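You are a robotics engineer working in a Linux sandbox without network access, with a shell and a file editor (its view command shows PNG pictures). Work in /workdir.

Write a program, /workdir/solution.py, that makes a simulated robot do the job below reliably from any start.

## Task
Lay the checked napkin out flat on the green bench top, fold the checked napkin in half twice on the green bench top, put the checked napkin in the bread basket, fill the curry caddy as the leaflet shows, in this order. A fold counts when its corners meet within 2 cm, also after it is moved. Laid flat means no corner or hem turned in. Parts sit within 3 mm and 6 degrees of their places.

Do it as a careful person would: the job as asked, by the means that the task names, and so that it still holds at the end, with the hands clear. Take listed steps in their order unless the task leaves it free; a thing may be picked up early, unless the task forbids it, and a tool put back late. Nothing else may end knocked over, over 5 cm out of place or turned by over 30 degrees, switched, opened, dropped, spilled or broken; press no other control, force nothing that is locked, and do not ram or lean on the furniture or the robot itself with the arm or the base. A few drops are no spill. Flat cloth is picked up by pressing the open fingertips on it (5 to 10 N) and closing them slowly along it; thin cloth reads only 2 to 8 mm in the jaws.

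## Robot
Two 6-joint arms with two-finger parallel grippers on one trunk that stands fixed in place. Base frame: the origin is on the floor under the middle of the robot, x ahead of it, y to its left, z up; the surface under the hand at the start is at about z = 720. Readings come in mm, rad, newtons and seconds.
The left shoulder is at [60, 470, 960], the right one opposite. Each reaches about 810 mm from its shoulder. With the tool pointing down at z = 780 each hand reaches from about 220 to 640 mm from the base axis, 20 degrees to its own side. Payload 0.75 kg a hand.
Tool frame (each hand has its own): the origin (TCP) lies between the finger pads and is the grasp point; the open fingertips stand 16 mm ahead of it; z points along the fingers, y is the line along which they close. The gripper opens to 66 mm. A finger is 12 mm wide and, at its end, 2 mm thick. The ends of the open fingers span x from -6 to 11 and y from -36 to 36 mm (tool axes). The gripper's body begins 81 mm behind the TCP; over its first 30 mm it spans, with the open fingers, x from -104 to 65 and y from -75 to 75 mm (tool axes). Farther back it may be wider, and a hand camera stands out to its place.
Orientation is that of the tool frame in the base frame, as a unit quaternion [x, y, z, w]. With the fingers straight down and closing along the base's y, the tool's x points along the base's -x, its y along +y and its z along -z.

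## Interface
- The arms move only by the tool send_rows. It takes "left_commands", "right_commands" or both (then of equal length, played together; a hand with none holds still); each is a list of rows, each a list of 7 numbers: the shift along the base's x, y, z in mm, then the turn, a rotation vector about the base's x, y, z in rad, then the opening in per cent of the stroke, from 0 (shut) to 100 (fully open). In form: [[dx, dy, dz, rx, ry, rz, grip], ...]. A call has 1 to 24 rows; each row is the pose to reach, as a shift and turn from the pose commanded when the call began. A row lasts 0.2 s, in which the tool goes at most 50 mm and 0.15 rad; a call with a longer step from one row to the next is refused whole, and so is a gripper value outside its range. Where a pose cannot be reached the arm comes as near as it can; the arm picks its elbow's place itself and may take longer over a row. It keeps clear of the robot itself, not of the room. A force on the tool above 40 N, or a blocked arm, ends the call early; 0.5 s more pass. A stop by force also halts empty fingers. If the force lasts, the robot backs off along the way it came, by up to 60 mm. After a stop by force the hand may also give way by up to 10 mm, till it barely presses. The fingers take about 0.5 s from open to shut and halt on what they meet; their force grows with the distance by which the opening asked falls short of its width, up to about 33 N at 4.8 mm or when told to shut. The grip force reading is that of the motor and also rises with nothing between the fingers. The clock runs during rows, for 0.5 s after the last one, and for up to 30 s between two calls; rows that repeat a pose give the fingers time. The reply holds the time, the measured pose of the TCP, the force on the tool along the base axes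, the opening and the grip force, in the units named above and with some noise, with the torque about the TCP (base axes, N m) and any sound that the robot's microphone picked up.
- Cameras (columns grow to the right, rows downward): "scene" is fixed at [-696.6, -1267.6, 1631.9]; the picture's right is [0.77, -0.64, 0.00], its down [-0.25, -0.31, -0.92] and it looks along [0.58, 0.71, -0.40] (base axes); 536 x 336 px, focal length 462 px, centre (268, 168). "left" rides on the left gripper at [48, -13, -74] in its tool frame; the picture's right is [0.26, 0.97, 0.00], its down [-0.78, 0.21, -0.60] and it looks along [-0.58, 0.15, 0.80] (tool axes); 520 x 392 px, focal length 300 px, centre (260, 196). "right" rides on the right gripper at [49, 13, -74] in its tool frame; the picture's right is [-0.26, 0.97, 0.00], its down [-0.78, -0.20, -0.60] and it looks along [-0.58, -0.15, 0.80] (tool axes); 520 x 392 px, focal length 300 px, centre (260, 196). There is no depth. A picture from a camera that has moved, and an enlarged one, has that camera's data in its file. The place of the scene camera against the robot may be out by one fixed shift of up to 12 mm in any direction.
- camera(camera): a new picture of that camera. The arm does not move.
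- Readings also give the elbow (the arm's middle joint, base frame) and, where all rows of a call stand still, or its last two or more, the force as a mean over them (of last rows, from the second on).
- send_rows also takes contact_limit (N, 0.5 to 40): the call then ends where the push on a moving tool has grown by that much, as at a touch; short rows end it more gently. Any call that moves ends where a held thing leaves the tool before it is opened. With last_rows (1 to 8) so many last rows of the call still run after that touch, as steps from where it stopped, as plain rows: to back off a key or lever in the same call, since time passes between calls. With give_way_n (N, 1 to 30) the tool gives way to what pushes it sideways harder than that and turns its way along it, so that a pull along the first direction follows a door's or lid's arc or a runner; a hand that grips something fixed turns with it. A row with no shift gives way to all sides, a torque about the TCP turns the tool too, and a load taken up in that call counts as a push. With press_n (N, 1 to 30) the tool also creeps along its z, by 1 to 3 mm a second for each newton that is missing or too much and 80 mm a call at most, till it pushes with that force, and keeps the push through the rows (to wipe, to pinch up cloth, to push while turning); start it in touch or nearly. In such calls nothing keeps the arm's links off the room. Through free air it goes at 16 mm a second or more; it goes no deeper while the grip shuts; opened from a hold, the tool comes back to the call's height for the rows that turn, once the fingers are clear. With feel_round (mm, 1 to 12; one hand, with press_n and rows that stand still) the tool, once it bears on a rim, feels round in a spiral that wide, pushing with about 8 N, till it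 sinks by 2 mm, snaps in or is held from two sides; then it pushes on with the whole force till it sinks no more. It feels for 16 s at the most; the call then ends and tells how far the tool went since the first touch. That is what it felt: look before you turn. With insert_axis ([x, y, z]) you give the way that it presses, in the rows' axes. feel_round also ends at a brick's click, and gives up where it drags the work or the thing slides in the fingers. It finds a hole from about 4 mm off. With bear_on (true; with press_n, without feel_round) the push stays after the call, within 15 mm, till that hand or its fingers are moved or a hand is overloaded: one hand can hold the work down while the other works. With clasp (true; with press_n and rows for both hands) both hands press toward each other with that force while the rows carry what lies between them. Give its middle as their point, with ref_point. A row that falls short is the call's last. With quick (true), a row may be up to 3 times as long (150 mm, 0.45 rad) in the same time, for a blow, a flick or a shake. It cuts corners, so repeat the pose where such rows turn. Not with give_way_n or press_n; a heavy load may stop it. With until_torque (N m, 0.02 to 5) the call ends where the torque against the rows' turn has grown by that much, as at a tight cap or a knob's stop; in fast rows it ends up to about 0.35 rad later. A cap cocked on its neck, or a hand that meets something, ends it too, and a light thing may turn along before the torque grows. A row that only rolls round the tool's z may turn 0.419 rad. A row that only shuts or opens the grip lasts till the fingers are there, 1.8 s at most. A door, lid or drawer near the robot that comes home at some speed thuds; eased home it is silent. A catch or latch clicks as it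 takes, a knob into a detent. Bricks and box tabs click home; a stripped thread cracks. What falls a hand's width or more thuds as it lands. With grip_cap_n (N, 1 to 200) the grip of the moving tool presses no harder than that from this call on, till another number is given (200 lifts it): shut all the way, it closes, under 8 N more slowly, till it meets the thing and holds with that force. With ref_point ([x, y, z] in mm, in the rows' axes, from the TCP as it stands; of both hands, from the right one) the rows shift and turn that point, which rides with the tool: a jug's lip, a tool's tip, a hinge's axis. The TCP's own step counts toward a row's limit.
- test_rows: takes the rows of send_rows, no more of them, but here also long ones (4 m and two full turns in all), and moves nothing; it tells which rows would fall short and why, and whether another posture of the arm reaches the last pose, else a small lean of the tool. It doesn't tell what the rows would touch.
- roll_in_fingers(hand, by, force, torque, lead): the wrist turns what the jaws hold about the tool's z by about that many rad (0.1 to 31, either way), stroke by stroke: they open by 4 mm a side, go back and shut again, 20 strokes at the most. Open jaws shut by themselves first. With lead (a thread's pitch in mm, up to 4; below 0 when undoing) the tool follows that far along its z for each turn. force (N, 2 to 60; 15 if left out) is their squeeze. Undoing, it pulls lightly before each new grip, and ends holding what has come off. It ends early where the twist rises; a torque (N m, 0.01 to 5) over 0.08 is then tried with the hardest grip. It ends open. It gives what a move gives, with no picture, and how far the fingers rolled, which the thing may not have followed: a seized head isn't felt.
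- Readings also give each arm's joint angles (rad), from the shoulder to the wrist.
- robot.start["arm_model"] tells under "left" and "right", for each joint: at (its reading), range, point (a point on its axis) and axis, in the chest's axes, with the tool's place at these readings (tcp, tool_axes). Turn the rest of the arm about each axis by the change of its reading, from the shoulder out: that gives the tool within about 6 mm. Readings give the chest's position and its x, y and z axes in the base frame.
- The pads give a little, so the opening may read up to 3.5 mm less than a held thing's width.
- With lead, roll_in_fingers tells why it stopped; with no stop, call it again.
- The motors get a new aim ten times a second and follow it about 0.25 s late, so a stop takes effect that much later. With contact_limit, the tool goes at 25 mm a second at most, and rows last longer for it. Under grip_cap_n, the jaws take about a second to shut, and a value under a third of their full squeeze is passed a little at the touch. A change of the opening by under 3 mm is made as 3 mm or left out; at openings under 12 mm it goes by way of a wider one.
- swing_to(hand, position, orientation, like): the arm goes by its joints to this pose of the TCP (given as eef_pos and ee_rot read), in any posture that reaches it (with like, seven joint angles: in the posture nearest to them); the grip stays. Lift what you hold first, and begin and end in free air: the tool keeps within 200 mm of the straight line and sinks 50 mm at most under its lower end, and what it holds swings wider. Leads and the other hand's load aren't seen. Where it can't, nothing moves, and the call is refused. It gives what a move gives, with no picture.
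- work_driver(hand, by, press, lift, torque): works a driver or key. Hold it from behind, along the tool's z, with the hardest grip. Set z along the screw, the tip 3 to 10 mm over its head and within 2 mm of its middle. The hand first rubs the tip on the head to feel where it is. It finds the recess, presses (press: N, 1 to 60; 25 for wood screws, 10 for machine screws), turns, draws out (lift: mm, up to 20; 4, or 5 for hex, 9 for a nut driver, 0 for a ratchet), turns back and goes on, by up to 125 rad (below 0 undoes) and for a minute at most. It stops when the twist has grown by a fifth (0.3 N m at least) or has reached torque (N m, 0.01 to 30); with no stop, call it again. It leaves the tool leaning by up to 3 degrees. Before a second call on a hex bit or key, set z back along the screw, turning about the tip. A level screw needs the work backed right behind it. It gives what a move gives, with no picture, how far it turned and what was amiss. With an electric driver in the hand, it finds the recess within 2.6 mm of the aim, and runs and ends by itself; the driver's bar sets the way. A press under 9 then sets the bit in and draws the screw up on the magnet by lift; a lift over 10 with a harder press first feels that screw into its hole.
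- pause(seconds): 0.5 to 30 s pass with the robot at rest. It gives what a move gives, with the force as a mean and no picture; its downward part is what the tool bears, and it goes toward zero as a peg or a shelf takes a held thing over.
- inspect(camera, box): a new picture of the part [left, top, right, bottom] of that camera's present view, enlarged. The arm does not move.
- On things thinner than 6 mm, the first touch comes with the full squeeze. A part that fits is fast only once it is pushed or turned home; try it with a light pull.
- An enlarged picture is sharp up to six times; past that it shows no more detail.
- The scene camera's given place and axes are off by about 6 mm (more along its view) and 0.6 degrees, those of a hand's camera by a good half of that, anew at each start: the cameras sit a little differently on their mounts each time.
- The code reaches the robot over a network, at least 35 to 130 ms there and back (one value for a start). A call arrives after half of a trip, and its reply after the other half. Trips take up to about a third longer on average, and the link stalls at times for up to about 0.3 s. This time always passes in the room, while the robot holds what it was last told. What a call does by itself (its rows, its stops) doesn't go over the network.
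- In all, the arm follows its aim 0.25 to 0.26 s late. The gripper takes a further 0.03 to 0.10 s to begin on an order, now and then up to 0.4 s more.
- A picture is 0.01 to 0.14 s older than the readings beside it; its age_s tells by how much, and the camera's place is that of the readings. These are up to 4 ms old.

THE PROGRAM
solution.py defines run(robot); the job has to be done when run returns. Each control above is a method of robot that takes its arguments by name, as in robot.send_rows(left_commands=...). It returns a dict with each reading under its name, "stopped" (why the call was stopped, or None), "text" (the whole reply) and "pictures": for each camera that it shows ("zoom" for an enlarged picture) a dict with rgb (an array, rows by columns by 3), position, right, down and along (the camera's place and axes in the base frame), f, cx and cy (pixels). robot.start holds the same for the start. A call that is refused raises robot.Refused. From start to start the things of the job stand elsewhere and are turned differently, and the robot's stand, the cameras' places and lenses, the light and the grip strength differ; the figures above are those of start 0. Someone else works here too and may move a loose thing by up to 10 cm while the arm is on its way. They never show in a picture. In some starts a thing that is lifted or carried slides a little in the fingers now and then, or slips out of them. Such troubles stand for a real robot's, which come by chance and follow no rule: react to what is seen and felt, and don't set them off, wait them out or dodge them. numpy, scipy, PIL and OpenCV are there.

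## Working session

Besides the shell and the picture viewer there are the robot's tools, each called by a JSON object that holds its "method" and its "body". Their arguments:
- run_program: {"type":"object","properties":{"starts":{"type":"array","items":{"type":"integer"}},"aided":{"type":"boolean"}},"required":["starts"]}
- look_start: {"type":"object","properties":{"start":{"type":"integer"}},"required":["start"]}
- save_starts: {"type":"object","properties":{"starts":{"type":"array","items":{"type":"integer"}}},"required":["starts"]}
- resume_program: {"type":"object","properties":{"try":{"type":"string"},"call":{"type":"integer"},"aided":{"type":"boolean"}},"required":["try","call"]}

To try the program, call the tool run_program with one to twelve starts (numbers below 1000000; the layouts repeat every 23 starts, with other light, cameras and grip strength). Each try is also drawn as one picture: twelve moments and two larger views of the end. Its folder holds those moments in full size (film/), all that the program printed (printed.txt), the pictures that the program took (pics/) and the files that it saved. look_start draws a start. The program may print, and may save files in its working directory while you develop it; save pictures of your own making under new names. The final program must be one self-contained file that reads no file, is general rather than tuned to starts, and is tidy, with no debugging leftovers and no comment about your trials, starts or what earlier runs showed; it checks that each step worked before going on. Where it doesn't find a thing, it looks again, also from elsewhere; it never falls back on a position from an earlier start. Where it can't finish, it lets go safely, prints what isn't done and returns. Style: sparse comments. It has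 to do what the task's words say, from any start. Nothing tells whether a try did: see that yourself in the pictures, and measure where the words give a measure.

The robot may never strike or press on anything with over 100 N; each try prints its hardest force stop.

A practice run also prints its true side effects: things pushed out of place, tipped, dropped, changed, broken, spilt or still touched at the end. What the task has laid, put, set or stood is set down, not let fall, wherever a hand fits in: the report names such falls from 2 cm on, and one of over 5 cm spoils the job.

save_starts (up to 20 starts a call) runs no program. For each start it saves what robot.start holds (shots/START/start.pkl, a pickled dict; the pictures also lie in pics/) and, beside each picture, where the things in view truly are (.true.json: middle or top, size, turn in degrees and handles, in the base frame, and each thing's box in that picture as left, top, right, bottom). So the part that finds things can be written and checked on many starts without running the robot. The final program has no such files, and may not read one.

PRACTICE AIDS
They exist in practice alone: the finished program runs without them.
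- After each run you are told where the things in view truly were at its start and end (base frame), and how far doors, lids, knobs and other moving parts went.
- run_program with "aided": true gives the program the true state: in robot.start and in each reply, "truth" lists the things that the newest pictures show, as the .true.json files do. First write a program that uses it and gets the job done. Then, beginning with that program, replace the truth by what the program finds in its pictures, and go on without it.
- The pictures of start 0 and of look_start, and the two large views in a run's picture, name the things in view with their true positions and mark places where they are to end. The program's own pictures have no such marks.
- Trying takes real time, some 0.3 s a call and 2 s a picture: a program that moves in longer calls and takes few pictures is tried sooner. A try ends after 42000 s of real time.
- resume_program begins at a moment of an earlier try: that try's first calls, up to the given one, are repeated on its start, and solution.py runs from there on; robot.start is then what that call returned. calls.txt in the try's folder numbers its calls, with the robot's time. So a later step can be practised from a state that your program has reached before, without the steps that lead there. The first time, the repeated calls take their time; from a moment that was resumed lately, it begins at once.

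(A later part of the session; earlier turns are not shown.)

```bash
cd /workdir && cat src/e_cloth.py src/d_bench.py src/g_basket.py
```

```text
# ---------------------------------------------------------------- seeing the napkin

FINE = 2.0
GRID = np.dstack(np.meshgrid(np.arange(120, 740, FINE), np.arange(-500, 440, FINE), indexing="ij"))
CHECK = 35.0
PINCH = 60.0
HEM_INSET = 41.0


def on_grid(field, xy, outside=0.0):
    return sample(field, (np.asarray(xy)[..., ::-1] - GRID[0, 0, ::-1]) / FINE, outside)


class Cloth:
    """The napkin's outline and weave as seen from above; earlier views count first."""

    def __init__(self, views, bench, height=2.0):
        cover, self.dye = np.zeros((2, *GRID.shape[:2]), np.float32)
        self.unseen = np.ones(GRID.shape[:2], bool)
        for v in views:
            uv = v.pixels(GRID, height)
            new = self.unseen & (sample(v.free, uv) > 0.99)
            cover[new] = sample(v.mask("napkin"), uv)[new]
            self.dye[new] = 1 - np.exp(-sample(v.a, uv)[new])
            self.unseen &= ~new
        mask = (cover > 0.5) & (on_map(bench.to_leaflet, GRID) > 6) & (bench.to_caddy(GRID) > 4)
        for key in set(LOOSE) & set(bench.parts):
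            for xy in (bench.parts[key], views[0].onto(views[0].pixels(bench.parts[key], ROUND[key[0]][1]), height)):
                mask &= np.linalg.norm(GRID - xy, axis=2) > 27
        mask = cv2.morphologyEx(mask.astype(np.uint8), cv2.MORPH_CLOSE, disc(3))
        self.mask = ndimage.binary_fill_holes(largest(opened(mask, 3), self.dye > 0.55))
        self.points = GRID[self.mask]
        self.area = len(self.points) * FINE ** 2 / NAPKIN ** 2
        self.found = self.area > 0.06
        if not self.found:
            return
        self.middle = self.points.mean(0)
        self.depth = FINE * (ndimage.distance_transform_edt(self.mask) - ndimage.distance_transform_edt(~self.mask))
        line = max(cv2.findContours(self.mask.astype(np.uint8), cv2.RETR_EXTERNAL, cv2.CHAIN_APPROX_NONE)[0], key=len)
        self.outline = GRID[line[:, 0, 1], line[:, 0, 0]]
        hidden = on_grid(cv2.dilate((self.unseen & (GRID[..., 0] > bench.front + 8)).astype(np.uint8), disc(5)), self.outline) > 0
        self.hidden = self.outline[hidden].mean(0) if hidden.sum() > 3 else None

    def distance(self, xy):
        return -on_grid(self.depth, xy, -999.0)

    def hem_likeness(self, edge, inward):
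        """How much the weave inside each edge point looks like flat cloth that ends in a hem there."""
        deep, along = [g.ravel() for g in np.meshgrid(np.arange(3, 72, 3.0), np.arange(-18, 19, 3.0))]
        across = inward[:, ::-1] * vec(-1, 1)
        xy = edge[:, None] + deep[:, None] * inward[:, None] + along[:, None] * across[:, None]
        dye = on_grid(self.dye, xy)
        dye -= dye.mean(1, keepdims=True)
        rows, columns = [dye @ np.exp(2j * math.pi * u / CHECK) / len(u) for u in (deep, along)]
        flat = np.clip(4 * abs(rows) * abs(columns) / (dye.var(1) + 1e-6) / 0.8, 0, 1)
        # a hem runs along the middle of a stripe
        return flat, flat * np.cos(np.angle(rows)) ** 4

    def holds(self):
        """Places to pinch just inside the outline: edge point, inward direction, flatness and hem likeness."""
        line = ndimage.gaussian_filter1d(self.outline, 1.0, axis=0, mode="wrap")
        along = np.roll(line, -7, 0) - np.roll(line, 7, 0)
        inward = along[:, ::-1] * vec(-1, 1) / (np.linalg.norm(along, axis=1, keepdims=True) + 1e-9)
        inward *= np.sign((self.distance(line - 5 * inward) - self.distance(line + 5 * inward)).sum())
        edge, inward = (line - inward * FINE / 2)[::2], inward[::2]
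        tips = [edge + inward * (HEM_INSET + k * PINCH / 2) for k in (-1, 0, 1)]
        fits = (self.distance(tips[0]) < -7) & (self.distance(tips[1]) < -14) & (self.distance(tips[2]) < -12)
        edge, inward = edge[fits], inward[fits]
        return (edge, inward, *self.hem_likeness(edge, inward))

    def weave_shift(self, view, xy, facing):
        """How far the checks round xy lie, in a close picture, from where they were seen from above."""
        axes = rz(facing)[:2, :2]
        local = np.dstack(np.meshgrid(*[np.arange(-44, 45, 2.0)] * 2)).reshape(-1, 2)
        points = xy + local @ axes.T
        uv = view.pixels(points, 2)
        keep = (sample(view.free, uv) > 0.99) & (self.distance(points) < -8)
        if keep.sum() < 250:
            return np.zeros(2)
        phase = local[keep] * 2 * math.pi / CHECK
        dyes = np.c_[1 - np.exp(-sample(view.a, uv)), on_grid(self.dye, points)][keep]
        fit = np.linalg.lstsq(np.c_[np.cos(phase), np.sin(phase), np.ones(len(phase))], dyes, rcond=None)[0]
        waves = fit[:2] + 1j * fit[2:4]
        return axes @ np.angle(waves[:, 0] / waves[:, 1]) * CHECK / (2 * math.pi)

    def box(self):
        """Corners of the smallest rectangle round the napkin."""
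        (x, y), (a, b), turn = cv2.minAreaRect(self.outline.astype(np.float32))
        return cv2.boxPoints(((x, y), (a + FINE, b + FINE), turn)).astype(float)

    def sides(self):
        box = self.box()
        return sorted([box[1] - box[0], box[2] - box[1]], key=norm)

    def turn(self):
        return angle(self.sides()[1])

    def is_flat(self):
        return bool(self.area > 0.92 and norm(self.sides()[0]) > NAPKIN - 16 and (self.distance(self.box()) < 15).all())

    def is_folded(self, length):
        """Whether the layers lie on each other as a rectangle that long and half a napkin wide."""
        wide, long = map(norm, self.sides())
        return bool(NAPKIN / 2 - 22 < wide < NAPKIN / 2 + 10 and length - 22 < long < length + 14
                    and (self.distance(self.box()) < 20).all())

    def corners(self):
        """The outline's farthest point toward each corner of its box."""
        box = self.box()
        outward = [unit(unit(box[i] - box[i - 1]) + unit(box[i] - box[i - 3])) for i in range(4)]
        return np.array([self.outline[np.argmax(self.outline @ d)] + d * FINE for d in outward])


# ---------------------------------------------------------------- the bench and what stands on it

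CELL = 4.0
MAP = np.dstack(np.meshgrid(np.arange(120, 820, CELL), np.arange(-640, 820, CELL), indexing="ij"))
LOOSE = [(kind, colour) for kind in ("pot", "lid") for colour in COLOURS]
CADDY_HALF = (110.0, 38.0)
NAPKIN = 330.0
# middle and turn of the napkin after each fold, where both hands can work close together
HALF_PLACE, QUARTER_PLACE = vec(395, 60, 0.6), vec(385, 110, 0)


def disc(cells):
    return cv2.getStructuringElement(cv2.MORPH_ELLIPSE, (cells, cells))


def opened(mask, cells):
    return cv2.morphologyEx(mask.astype(np.uint8), cv2.MORPH_OPEN, disc(cells)) > 0


def largest(mask, weight=None):
    count, label = cv2.connectedComponents(mask.astype(np.uint8), connectivity=4)
    size = np.bincount(label.ravel(), (mask if weight is None else mask & weight).ravel(), count)
    return (label == size.argmax()) & mask


def filled_hull(mask):
    out = np.zeros(mask.shape, np.uint8)
    if mask.any():
        cv2.fillConvexPoly(out, cv2.convexHull(np.argwhere(mask)[:, ::-1].astype(np.int32)), 1)
    return out > 0


def distance_to(mask):
    return CELL * (ndimage.distance_transform_edt(~mask) - ndimage.distance_transform_edt(mask))


def on_map(field, xy):
    return sample(field, (np.asarray(xy)[..., 1::-1] - MAP[0, 0, ::-1]) / CELL, 999.0)


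class Bench:
    """The bench top as a map, with the places of the things on it."""

    def __init__(self, views, parts, basket):
        self.parts, self.basket = parts, basket
        free = np.zeros(MAP.shape[:2], bool)
        for v in views:
            uv = v.pixels(MAP)
            seen = (sample(v.free, uv) > 0.99) & (np.linalg.norm(MAP - v.p[:2], axis=2) < 1.3 * (v.p[2] - BENCH))
            free |= seen & (sample(v.mask("bench"), uv) > 0.9)
        top = filled_hull(largest(opened(free, 5)))
        self.front = float(np.median(MAP[top.argmax(0), 0, 0][top.any(0)])) + 8
        self.to_wall = distance_to(~top[len(top) // 2][None].repeat(len(top), 0))
        known = self.to_parts(MAP) < 12
        known |= self.to_caddy(MAP) < 12
        known |= box_distance(MAP, basket, BASKET / 2) < 15
        holes = opened(top & ~free & ~known, 7)
        # the leaflet is the large thing at the back
        back = largest(holes, MAP[..., 0] > 700)
        self.to_leaflet = distance_to(filled_hull(back & (MAP[..., 0] > 560)))
        self.work = self.work_place()
        self.cloth = None

    def note(self, view):
        """Takes over the places of the pots and lids in a picture, and tells which they are."""
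        found = {}
        for key, (xy, *_) in find_parts(view).items():
            raised = view.onto(view.pixels(xy, ROUND[key[0]][1]), SEATED[key[0]])
            if key in LOOSE and on_map(self.to_leaflet, xy) > 0:
                found[key] = raised if self.to_caddy(raised) < -8 else xy
        self.parts.update(found)
        return found

    def note_caddy(self, view):
        """Follows the caddy, with what stands in it, to where the picture shows its board."""
        last = self.caddy()
        wood = opened(sample(view.mask("wood"), view.pixels(MAP, 12)) > 0.5, 2) & (self.to_leaflet > 5)
        board = largest(cv2.dilate(wood.astype(np.uint8), disc(5)) > 0, wood & (self.to_caddy(MAP) < 110)) & wood
        if board.sum() < 150:
            return False
        centre, size, turn = cv2.minAreaRect(MAP[board].astype(np.float32))
        if abs(max(size) - 2 * CADDY_HALF[0]) > 20 or abs(min(size) - 2 * CADDY_HALF[1]) > 15:
            return False
        turn = wrap(math.radians(turn + 90 * (size[1] > size[0])) - last[2], math.pi)
        self.parts.update({k: centre + rz(turn)[:2, :2] @ (xy - last[:2])
                           for k, xy in self.parts.items() if self.to_caddy(xy) < 0})
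        return True

    def caddy(self):
        rings = np.array([self.parts["ring", c] for c in COLOURS])
        return np.r_[rings.mean(0), angle(rings[2] - rings[0])]

    def to_caddy(self, xy):
        return box_distance(xy, self.caddy(), CADDY_HALF)

    def to_work(self, xy):
        """How far xy is from where the napkin will lie, open or folded."""
        return np.min([box_distance(xy, np.r_[self.work, 0], NAPKIN / 2), box_distance(xy, HALF_PLACE, (NAPKIN / 4, NAPKIN / 2)) + 12,
                       box_distance(xy, QUARTER_PLACE, NAPKIN / 4) + 12], 0)

    def to_parts(self, xy, but=None):
        others = [self.parts[k] for k in LOOSE if k in self.parts and k != but] + [vec(9999, 0)]
        return np.linalg.norm(np.asarray(xy)[..., None, :] - np.array(others), axis=-1).min(-1) - 25

    def headroom(self, h, tip, r):
        """How far the hand and forearm stay from the walls and the leaflet, which slopes back."""
        balls = hand_balls(h, tip, r)
        height = balls[:, 2] - BENCH - balls[:, 3] / 2
        leaflet = on_map(self.to_leaflet, balls[:, :2] - np.outer(np.minimum(0.33 * height, 80), (1, 0)))
        return float((np.minimum(np.maximum(leaflet, height - 260), on_map(self.to_wall, balls)) - balls[:, 3]).min())

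    def work_place(self):
        """Where the open napkin has most room, near the middle between the arms."""
        rim = np.array([p for u in np.linspace(-1, 1, 17) for p in ((u, 1), (1, u))]) * NAPKIN / 2
        places = [vec(x, y) for x in np.arange(395, 460, 5.0) for y in np.arange(-60, 70, 5.0)]
        return max(places, key=lambda c: min(self.to_caddy(c + rim).min(), 40)
                   + min(on_map(self.to_leaflet, c + rim).min(), 18)
                   + 3 * min(c[0] - NAPKIN / 2 - self.front, 4) - 0.1 * abs(c[1] - 20) - 0.1 * c[0])


# ---------------------------------------------------------------- the basket

BASKET_WALL = 108.0


class Basket:
    """Slides the basket with the right hand, to make room for the napkin and back again."""

    def __init__(self, rig, bench):
        self.rig, self.bench = rig, bench
        self.moved = np.zeros(3)

    def find(self):
        rig, last = self.rig, self.bench.basket
        rig.rise(HANDS, 125)
        edges = []
        for shift in ((0, 0), (0, -110), (0, 110), (100, 0), (-100, 0)):
            rig.swing({"right": viewpoint("right", last[:2] + shift, 430)})
            view = rig.look("right")
            edges.append((view, basket_edge(view)))
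            pose = fit_basket(edges)
            if pose is not None:
                self.bench.basket = np.r_[pose[:2], last[2] + wrap(pose[2] - last[2], math.pi / 2)]
                return self.bench.basket
        raise Failed("the basket was not found")

    def wall_grip(self, start, goal, cloth):
        """A function from the basket's pose to the hand's, for the handiest place on its wall."""
        def grip(side, along, flip, lean):
            def pose(at, height):
                out = heading(at[2] + side)
                xy = at[:2] + out * BASKET_WALL + perp(out) * along
                return above(xy, height), tool(at[2] + side + flip, lean)
            return pose

        options = []
        for side, along, flip, lean in itertools.product(
                np.arange(4) * math.pi / 2, (0, -45, 45), (math.pi / 2, -math.pi / 2), (0, 0.25, -0.25)):
            pose = grip(side, along, flip, lean)
            ends = [pose(at, z) for at in (start, goal) for z in (12, 100)]
            turn = max(abs(joints_at("right", *p)[5]) for p in ends)
            if turn < 2.2 and all(can_reach("right", *p) and self.bench.headroom("right", *p) > 10 for p in ends):
                room = min(float(cloth.distance(ends[0][0][:2])), 45)
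                options.append((room - 0.15 * abs(along) - 30 * abs(lean) - 3 * turn, len(options), pose))
        if not options:
            raise Failed("the basket is out of reach")
        return max(options)[2]

    def slide(self, goal, cloth):
        rig = self.rig
        for _ in range(4):
            start = self.find()
            if norm((goal - start)[:2]) < 15 and abs(goal[2] - start[2]) < 0.14:
                return
            pose = self.wall_grip(start, goal, cloth)
            rig.swing({"right": (*pose(start, 100), 50)})
            rig.go("right", pose(start, 48))
            if rig.go("right", pose(start, 25), pose(start, 13), step=12):
                rig.set_grip({"right": 0}, grip_cap_n=15)
                if rig.opening("right") > 2:
                    rig.go("right", *[pose(start + (goal - start) * t, 15) for t in (0.25, 0.5, 0.75, 1, 1)], step=20)
                    self.moved += goal - start
                rig.set_grip({"right": 30})
        raise Failed("the basket could not be slid to its place")

    def make_room(self, work, cloth):
        start = self.bench.basket
        edge = work[1] - NAPKIN / 2
        if start[1] + BASKET / 2 * (abs(math.cos(start[2])) + abs(math.sin(start[2]))) - 8 > edge - 35:
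            self.place = self.find()
            x, y, yaw = self.place
            self.slide(vec(x, min(y, edge - 50 - BASKET / 2), yaw - wrap(yaw, math.pi / 2)), cloth)

    def put_back(self, cloth):
        if self.moved.any():
            self.slide(self.place, cloth)
            self.moved[:] = 0
```

```bash
cd /workdir && cat src/f_parts.py; cat tools/chain.py tools/optfling.py tools/rel.py tools/ov.py tools/sub.py
```

```text
# ---------------------------------------------------------------- pots and lids

# how far the fingertips reach down past the measured circle
GRIP_DEPTH = {"pot": 23.0, "lid": -5.0}
GRIP_WIDTH = {"pot": (38.0, 53.0), "lid": (8.0, 19.0)}
# how deep each part goes into its seat
SEAT_DEPTH = {"pot": 12.0, "lid": 6.0}
KNOB_RADIUS, KNOB_HEIGHT = 8.0, 13.5
PART_LEANS = (0, 0.12, -0.12, 0.24, -0.24, 0.36, -0.36, 0.48)


class Parts:
    """Finds, lifts and sets down pots and lids with the left hand."""

    def __init__(self, rig, bench):
        self.rig, self.bench = rig, bench

    def clear(self, tip, r):
        return can_reach("left", tip, r) and self.bench.headroom("left", tip, r) > 6

    def travel(self, tip, r, opening, quick=True):
        rig = self.rig
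        rig.rise(["left"], 125)
        a, b = joints_at("left", *rig.pose("left")), joints_at("left", tip, r)
        direct = all(self.clear(*pose_at("left", a + (b - a) * t)) for t in (0.25, 0.5, 0.75))
        if not (direct and rig.swing({"left": (tip, r, opening)}, quick)):
            rig.swing({"left": (*HOME["left"][:2], opening)}, quick)
            rig.swing({"left": (tip, r, opening)}, quick)

    def attitude(self, xy, key, leans=PART_LEANS):
        """The turn of the hand with most room at xy, as (room, yaw, lean)."""
        bench, options = self.bench, []
        toward = bearing("left", xy)
        for lean in leans:
            for yaw in toward + np.arange(-2.4, 2.41, 0.2):
                r = tool(yaw, lean)
                if not (self.clear(above(xy, 12), r) and can_reach("left", above(xy, 125), r)):
                    continue
                fingers = xy + np.outer([-48, -36, 36, 48], perp(heading(yaw)))
                room = min(bench.to_parts(fingers, key).min() - 8, bench.headroom("left", above(xy, 12), r) - 4, 18)
                if bench.to_caddy(xy) > 0:
                    room = min(room, bench.to_caddy(fingers).min() - 4)
                if bench.cloth:
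                    room = min(room, np.maximum(bench.cloth.distance(fingers), -10).min() + 4)
                options.append((room - 12 * abs(lean) - 2.5 * abs(yaw - toward), yaw, lean))
            if options and max(options)[0] > 12:
                break
        return max(options, default=None)

    def in_caddy(self, key):
        return self.bench.to_caddy(self.bench.parts[key]) < 0

    def spot(self, key, near, view, on_pot=False):
        """The middle of a part's circle in space, with its distance taken from its size."""
        radius, height = ROUND[key[0]][0], near[2] - BENCH
        fit = fit_round(view, *key, near[:2], height, reach=10.0)
        if fit is not None and on_pot:
            fit = fit_edge(view, fit[0], radius, height, 6, 0.09)
        if fit is None or fit[2] < 0.4 or abs(fit[1] / radius - 1) > 0.14:
            return None
        return view.p + (above(fit[0], height) - view.p) * radius / fit[1]

    def search(self, key):
        """Looks for a part from above, first where it was last seen."""
        bench = self.bench
        last = [bench.parts[key]] if key in bench.parts else []
        for xy in last + [vec(x, y) for y in (420, 230, 540, 30) for x in (340, 520)]:
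            self.travel(*viewpoint("left", xy, 400))
            if key in bench.note(self.rig.look("left")):
                return
        raise Failed("the %s %s was not found" % key[::-1])

    def find_caddy(self):
        for shift in ((0, 0), (0, 90), (0, -90), (-90, 0)):
            self.travel(*viewpoint("left", self.bench.caddy()[:2] + shift, 430))
            if self.bench.note_caddy(self.rig.look("left")):
                return
        raise Failed("the caddy was not found")

    def holds(self, kind):
        return GRIP_WIDTH[kind][0] < self.rig.opening("left") < GRIP_WIDTH[kind][1]

    def pick(self, key, leans=PART_LEANS):
        """Takes a part up. Returns the hand's lean and where the part's circle lies from the fingertips."""
        rig, kind, lost = self.rig, key[0], key not in self.bench.parts
        for _ in range(7):
            if lost:
                self.search(key)
            raised = self.in_caddy(key)
            at = above(self.bench.parts[key], SEATED[kind] + 3 if raised else ROUND[kind][1])
            best = self.attitude(at[:2], key, leans) or self.attitude(at[:2], key)
            if best is None:
                raise Failed("the %s %s is out of reach" % key[::-1])
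            r = tool(*best[1:])
            self.travel(at - (135 + BENCH - at[2]) * r[:, 2], r, STROKE)
            at = self.spot(key, at, rig.look("left"), raised and kind == "lid")
            if at is not None:
                rig.go("left", (at - (30 if kind == "pot" else 42) * r[:, 2], r), step=35)
                at = self.spot(key, at, rig.look("left"), raised and kind == "lid")
            lost = at is None
            if lost:
                continue
            self.bench.parts[key] = at[:2]
            # the pads meet the part 8 mm behind the fingertips
            tip = at - (GRIP_DEPTH[kind] - 8) * UP + 8 * r[:, 2]
            rig.go("left", (tip - 26 * r[:, 2], r, STROKE if kind == "pot" else 36))
            if rig.settle("left", tip, r, 2.0):
                rig.set_grip({"left": 0}, grip_cap_n=30)
            tip, r = rig.pose("left")
            if self.holds(kind):
                rig.go("left", (tip + 25 * UP, r), (above(tip, 125), r), step=30)
                if self.holds(kind):
                    return best[2], (at - tip) @ r * vec(1, 0, 1)
            rig.set_grip({"left": STROKE})
        raise Failed("the %s %s could not be lifted" % key[::-1])

    def set_down(self, key, tip, r, depth=0.0):
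        """Lowers the held part to its place, feels for its seat if it stays on the rim, and lets go."""
        rig, kind = self.rig, key[0]
        rig.glide("left", tip + (depth + 4) * UP, r, (30, 15, 7, 2.5, 0) if depth else (25, 0))
        rig.touch(["left"], 3, 7 if depth else 4)
        if kind == "pot" and depth and rig.pose("left")[0][2] > tip[2] + 6:
            rig.set_grip({"left": 0}, 2, press_n=5, feel_round=4, **DOWN)
        rig.set_grip({"left": 62 if kind == "pot" else 34}, 2)
        tip, r = rig.pose("left")
        rig.go("left", (tip - 30 * r[:, 2], r), (tip - 70 * r[:, 2], r, STROKE), step=30)

    def parking(self, key, lean):
        """A free place for a part, out of the napkin's way, and the hand's turn there."""
        bench = self.bench
        places = MAP[::3, ::3].reshape(-1, 2)
        places = places[(places[:, 1] > bench.work[1]) & (bench.to_work(places) > 85) & (places[:, 0] > max(bench.front + 45, 265))]
        room = np.min([bench.to_parts(places, key) - 25, bench.to_caddy(places) - 20,
                       on_map(bench.to_wall, places) - 60, on_map(bench.to_leaflet, places) - 70], 0)
        if bench.cloth:
            room = np.minimum(room, bench.cloth.distance(places) - 30)
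        for i in np.argsort(0.03 * np.linalg.norm(places - bench.parts[key], axis=1) - np.minimum(room, 35))[:120]:
            best = room[i] > 8 and self.attitude(places[i], key, (0,)) and self.attitude(places[i], key, (lean,))
            if best:
                return places[i], tool(*best[1:])
        raise Failed("there is no room to put the %s %s aside" % key[::-1])

    def park(self, key, lean, offset):
        xy, r = self.parking(key, lean)
        tip = above(xy, ROUND[key[0]][1]) - r @ offset
        self.travel(above(tip, 125), r, 0, quick=False)
        if not self.holds(key[0]):
            self.search(key)
            return False
        self.set_down(key, tip, r)
        self.bench.parts[key] = xy
        return True

    def move_aside(self, key):
        if not any(self.park(key, *self.pick(key)) for _ in range(4)):
            raise Failed("the %s %s could not be put aside" % key[::-1])

    def sighting(self, target, yaw, lean):
        """A pose from which the target shows just beyond the held part."""
        shift, turn = self.rig.arms["left"].lens()
        for more, height in itertools.product((0, 0.1, 0.2, 0.3, -0.1), (135, 160)):
            r = tool(yaw, lean + more)
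            ray, to_tip = r @ turn @ vec(0, -0.56, 1), TIP * r[:, 2] - r @ shift
            tip = target + to_tip - ray * (target[2] + to_tip[2] - BENCH - height) / ray[2]
            if self.clear(tip, r):
                return tip, r
        return None

    def aim(self, key, under, lean, offset):
        """Looks at the seat and at the part in the fingers. Returns the part's goal and the hand's turn and tip there."""
        rig = self.rig
        target = above(self.bench.parts[under], SEATED[under[0]])
        best = self.attitude(target[:2], key, (lean,))
        pose = best and self.sighting(target, *best[1:])
        if not pose:
            return None
        self.travel(*pose, 0, quick=False)
        view, (tip, r) = rig.look("left"), rig.pose("left")
        seen, target = self.spot(key, tip + r @ offset, view), self.spot(under, target, view)
        if target is None:
            return None
        offset = offset if seen is None else (seen - tip) @ r
        goal, r = target + (SEATED[key[0]] - SEATED[under[0]]) * UP, tool(*best[1:])
        return goal, r, goal - r @ offset

    def sits(self, key, goal):
        view = self.rig.look("left")
        seen = self.spot(key, goal, view, key[0] == "lid")
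        if seen is None:
            self.search(key)
            return False
        self.bench.parts[key] = seen[:2]
        if key[0] == "pot":
            return norm((seen - goal)[:2]) < 3.5 and seen[2] - goal[2] < 9
        knob = fit_edge(view, seen[:2], KNOB_RADIUS, seen[2] - BENCH + KNOB_HEIGHT, 4, 0.09)[0]
        return norm((seen - goal)[:2]) < 4 and seen[2] - goal[2] < 4 and norm(knob - seen[:2]) < 1.6

    def seat(self, key):
        """Puts a pot in its ring or a lid on its pot. One that does not sit is first stood on the bench again."""
        under = ("ring" if key[0] == "pot" else "pot", key[1])
        for _ in range(7):
            leans = [a for a in PART_LEANS if self.attitude(self.bench.parts[under], key, (a,))]
            held = self.pick(key, leans)
            plan = None if self.in_caddy(key) else self.aim(key, under, *held)
            if not self.holds(key[0]):
                self.search(key)
            elif plan is None:
                self.park(key, *held)
                self.find_caddy()
            else:
                self.set_down(key, plan[2], plan[1], SEAT_DEPTH[key[0]])
                self.bench.parts[key] = plan[0][:2]
                if self.sits(key, plan[0]):
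                    return
        raise Failed("the %s %s does not sit in its place" % key[::-1])

    def fill_caddy(self):
        for key in LOOSE:
            self.seat(key)
# 2D chain: x = outward (trailing) direction. rows: (B,R,2) incl. start pose
import numpy as np
def sim(rows,L,n,lag,c=1.45,mu=.3,T=None,dt=.0005,record=False):
    B,R,_=rows.shape; l=(L/n)[None]; T=T or (R-1)*.2+.55
    X=np.repeat(rows[None,:,0,0],n+1,0).astype(float); Z=rows[None,:,0,1]-l*np.arange(n+1)[:,None]; U=np.zeros_like(X); W=np.zeros_like(X)
    f1=rows[:,0].astype(float).copy(); f2=f1.copy(); first=np.full(B,np.nan); first2=first.copy(); worst=np.full(B,9.); tt=first.copy(); rec=[]; far=np.full(B,-1e9)
    w=np.ones((n+1,1)); w[0]=0; w[-1]=2
    for k in range(int(T/dt)):
        t=k*dt/.2; i=min(int(t),R-2); s=min(t-i,1); cmd=rows[:,i]*(1-s)+rows[:,i+1]*s
        f1+=(cmd-f1)*(dt/lag)[:,None]; f2+=(f1-f2)*(dt/lag)[:,None]
        U*=1-c*dt; W=W*(1-c*dt)-9810*dt; x=X+U*dt; z=Z+W*dt; x[0]=f2[:,0]; z[0]=f2[:,1]
        for o in (0,1):
            a,b=slice(o,n,2),slice(o+1,n+1,2); dx=x[b]-x[a]; dz=z[b]-z[a]; d=np.sqrt(dx*dx+dz*dz); e=(d-l)/d/(w[a]+w[b]); dx*=e; dz*=e
            x[a]+=dx*w[a]; z[a]+=dz*w[a]; x[b]-=dx*w[b]; z[b]-=dz*w[b]
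        pen=np.maximum(-z,0); z+=pen; x-=np.clip(x-X,-mu*pen,mu*pen)
        U=(x-X)/dt; W=(z-Z)/dt; X,Z=x,z
        if k%4==0:
            ang=np.arctan2(X[-1]-X[-2],Z[-2]-Z[-1]); hit=np.isnan(first)&(Z.min(0)<.01); first[hit]=ang[hit]; first2[hit]=np.arctan2(X[-1]-X[-4],Z[-4]-Z[-1])[hit]; tt[hit]=k*dt; far=np.maximum(far,X.max(0)); dx=X[-1]-X[0]; worst=np.where(np.isnan(first),worst,np.minimum(worst,(dx+Z[0]-L)-.22*np.minimum(dx,Z[0])))
        if record and k%int(.05/dt)==0: rec.append((X.copy(),Z.copy()))
    back=np.maximum(X[:-1]-X[1:],0).sum(0)
    return dict(first=first,first3=first2,t=tt,tip=X[-1],hand=f2,back=back,worst=worst,far=far,rec=rec,slack=L-(np.hypot(X[-1]-X[0],Z[0])))
def draw(r,j,path,x0=150):
    import cv2
    im=np.full((400,700,3),255,np.uint8); cv2.line(im,(0,380),(700,380),(0,128,0))
    for k,(X,Z) in enumerate(r['rec']):
        col=tuple(int(v) for v in cv2.applyColorMap(np.uint8([[k*255//len(r['rec'])]]),cv2.COLORMAP_JET)[0,0])
        cv2.polylines(im,[np.c_[X[:,j]-x0,380-Z[:,j]].astype(np.int32)],False,col,1,cv2.LINE_AA)
    return im
import sys,time,itertools; sys.path.insert(0,'/workdir/tools')
from chain import *
import cv2
np.set_printoptions(precision=2,suppress=True,linewidth=200)
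def evaluate(C,Ls,n,record=False):
    V=np.array(list(itertools.product(Ls,(.06,.08,.105)))); B=len(C)
    r=sim(np.repeat(C,len(V),0),np.tile(V[:,0],B),n,np.tile(V[:,1],B),record=record)
    g=lambda k:np.nan_to_num(r[k],nan=-1).reshape(B,-1)
    f,f3=g('first'),g('first3')
    s=np.minimum(np.minimum(f,f3),1.0)-np.maximum(f-1.7,0)-g('back')/15+np.minimum(g('worst'),0)/25
    return s.min(1)+.3*s.mean(1),r
def optimise(init,Ls,n,xmax,zmax,vmax,gens=14,B=70):
    rng=np.random.default_rng(1); m=np.array(init,float); sd=np.full(m.shape,22.); sd[-1]=0
    for g in range(gens):
        C=m+sd*rng.normal(size=(B,*m.shape)); C[0]=m; C[...,0]=np.clip(C[...,0],init[-1][0]-130,xmax); C[...,1]=np.minimum(C[...,1],zmax)
        s,r=evaluate(C,Ls,n); step=np.linalg.norm(np.diff(C,axis=1),axis=2)
        s-=np.maximum(step-vmax,0).sum(1)/30+np.maximum(Ls[-1]+25-C[:,0,1],0)/10+(np.diff(C[:,-4:,0],axis=1).clip(0)).sum(1)/30
        top=C[np.argsort(-s)[:10]]; m=top.mean(0); sd=.6*sd+.4*top.std(0)*1.15
    m=m.round(); s,r=evaluate(m[None],Ls,n,True); print(m.astype(int).tolist(),s); [print(k,r[k]) for k in ('first','first3','worst','far')]
    return np.hstack([draw(r,j,None,250)[:,:470] for j in (1,7)])
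if __name__=='__main__':
    a=optimise([(330,338),(433,335),(560,340),(555,305),(505,200),(455,110),(422,62)],(238,268,292),13,565,350,140,24)
    b=optimise([(440,195),(370,195),(470,200),(485,175),(430,100),(395,60),(370,42)],(125,145,160),7,485,215,120,24,120)
    c=optimise([(350,200),(470,204),(485,170),(430,95),(395,60),(370,42)],(125,145,160),7,485,215,135,24,120)
    cv2.imwrite('/workdir/view/a.png',np.hstack([a,b[:,470:],c[:,470:]]))
import sys,re; sys.path.insert(0,'/workdir/tools')
from dev import *
def corners(p):
    T=[t for t in p['truth'] or [] if 'own_corners' in t]
    return (np.array(T[0]['own_corners'],float),T[0]['lies_open']) if T else (None,None)
for d in sorted(glob.glob(f'/workdir/runs/{sys.argv[1]}_start*')):
    arms,b=run_state(d); L=pickle.load(open(d+'/log.pkl','rb')); log=open(d+'/log.txt').read()
    V=re.findall(r"VARIANT (.*) way (\S+)",log); k=-1
    for i,p in enumerate(L):
        if p['tag']=='low' and p['cam']=='left' and k+1<len(V):
            k+=1; way=float(V[k][1]); tips={}
            for h,q in (('left',p),('right',L[i+1])):
                c=np.c_[q['right'],q['down'],q['along']]; m=arms[h].mount; r=c@m[1].T; pos=np.array(q['position'])-r@m[0]
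                P,R=arms[h].true(ik(h,pos,r)); tips[h]=P+16*R[:,2]
            C,_=corners(p); hang=[corners(q)[0] for q in L[:i] if q['tag']=='hang'][-1]
            nxt=[q for q in L[i:] if q['tag'].endswith('look')]
            if not nxt or C is None: continue
            E,o=corners(nxt[0]); o_=np.argsort(-C[:,0]*way); lead=sorted(o_[:2],key=lambda j:-C[j,1]); trail=sorted(o_[2:],key=lambda j:-C[j,1])
            if o<.68 or hang is None: continue
            s=f"{d[-2:]} #{p['n']:3d} {''.join(re.findall(r'[0-9.]+',V[k][0])):7s}{way:+.0f} {o:.2f} gap {tips['left'][1]-tips['right'][1]:3.0f}"
            for n,h in enumerate(HANDS):
                t=tips[h]; a,z=lead[n],trail[n]
                s+=f" | hang {1050-hang[z,2]:3.0f} flap {1050-hang[a,2]:3.0f} low: len {(t[0]-C[z,0])*way:3.0f} flap {(C[a,0]-t[0])*way:3.0f} out {abs(C[a,1]-t[1]):3.0f} mv {(E[a,0]-C[a,0])*way:3.0f} {(E[z,0]-C[z,0])*way:3.0f} side {norm(E[a]-E[z]):3.0f}"
            print(s)
# ov.py RUN 'starts' [first look index] : rectified overhead looks, one row per start (up = +x, left = +y)
import sys,re; sys.path.insert(0,'/workdir/tools')
from dev import *
W=int(os.environ.get('W',190)); R=215
def rectified(views,c,W,R=R):
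    g=np.dstack(np.meshgrid(np.linspace(c[0]+R,c[0]-R,2*W),np.linspace(c[1]+R,c[1]-R,2*W),indexing='ij')); out=np.zeros((2*W,2*W,3),np.uint8)
    for v,p in views[::-1]:
        uv=v.pixels(g,2); ok=(uv[...,0]>0)&(uv[...,0]<519)&(uv[...,1]>0)&(uv[...,1]<391); out[ok]=sample(bgr(p),uv)[ok]
    return cv2.resize(out,(W,W),interpolation=cv2.INTER_AREA)
def pairs(d):
    arms,b=run_state(d); L=load(d+'/log.pkl'); out=[]; last=-9
    for p,q in zip(L,L[1:]):
        if p['cam']=='left' and p['tag'].endswith('look') and p['f']<310 and q['f']>310 and q['cam']=='left':
            if q['n']-last>4:
                w=View(arms['left'],p); z=View(arms['left'],q,w.tint); T=[t for t in q['truth'] or [] if 'own_corners' in t]
                out.append(([(z,q),(w,p)],T[0] if T else None,q['n']))
            last=q['n']
    return out
if __name__=='__main__':
  rows=[]
  for s in sys.argv[2].split(','):
    d=glob.glob(f'/workdir/runs/{sys.argv[1]}_*start{s}')[0]; log=open(d+'/log.txt').read().split('\n'); ims=[]
    ev=[(int(re.search(r'#\d+-(\d+)',l)[1]),l.split()[0]+('+' if l.split('->')[0].strip().endswith(' 1.00)') else '-' if '-1.00)' in l else '')) for l in log if re.match(r' \w+ #',l) and not l.startswith(' look')]
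    for views,T,n in pairs(d):
        if T is None or T['lies_open']<float(os.environ.get('MIN',.0)): continue
        c=vec(410,20) if not os.environ.get('CEN') else np.array(T['centre'][:2]); im=rectified(views,c,W,int(os.environ.get('R',R))); r=int(os.environ.get('R',R))
        for k in T['own_corners']: cv2.circle(im,(int((c[1]+r-k[1])/2/r*W),int((c[0]+r-k[0])/2/r*W)),2,(255,0,0),-1)
        e=[x for m,x in ev if m<n]
        cv2.putText(im,f"{s} #{n} {T['lies_open']} {e[-1][:9] if e else ''}",(2,11),0,.4,(0,255,255),1); ims.append(im)
    rows.append(ims)
  n=int(os.environ.get('N',max(map(len,rows))))
  rows=[r[i:i+n] for r in rows for i in range(0,len(r),n)]
  cv2.imwrite('/workdir/view/a.png',np.vstack([np.hstack(r+[np.zeros((W,W,3),np.uint8)]*(n-len(r))) for r in rows]))
def sub(name,old,new,n=1):
    path=name if name.startswith('/') else '/workdir/src/'+name
    s=open(path).read(); assert old in s,(path,old); open(path,'w').write(s.replace(old,new) if n==0 else s.replace(old,new,n))
def between(name,a,b,new):
    path=name if name.startswith('/') else '/workdir/src/'+name
    s=open(path).read(); i=s.index(a); j=len(s) if b is None else s.index(b,i); open(path,'w').write(s[:i]+new+s[j:])
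```

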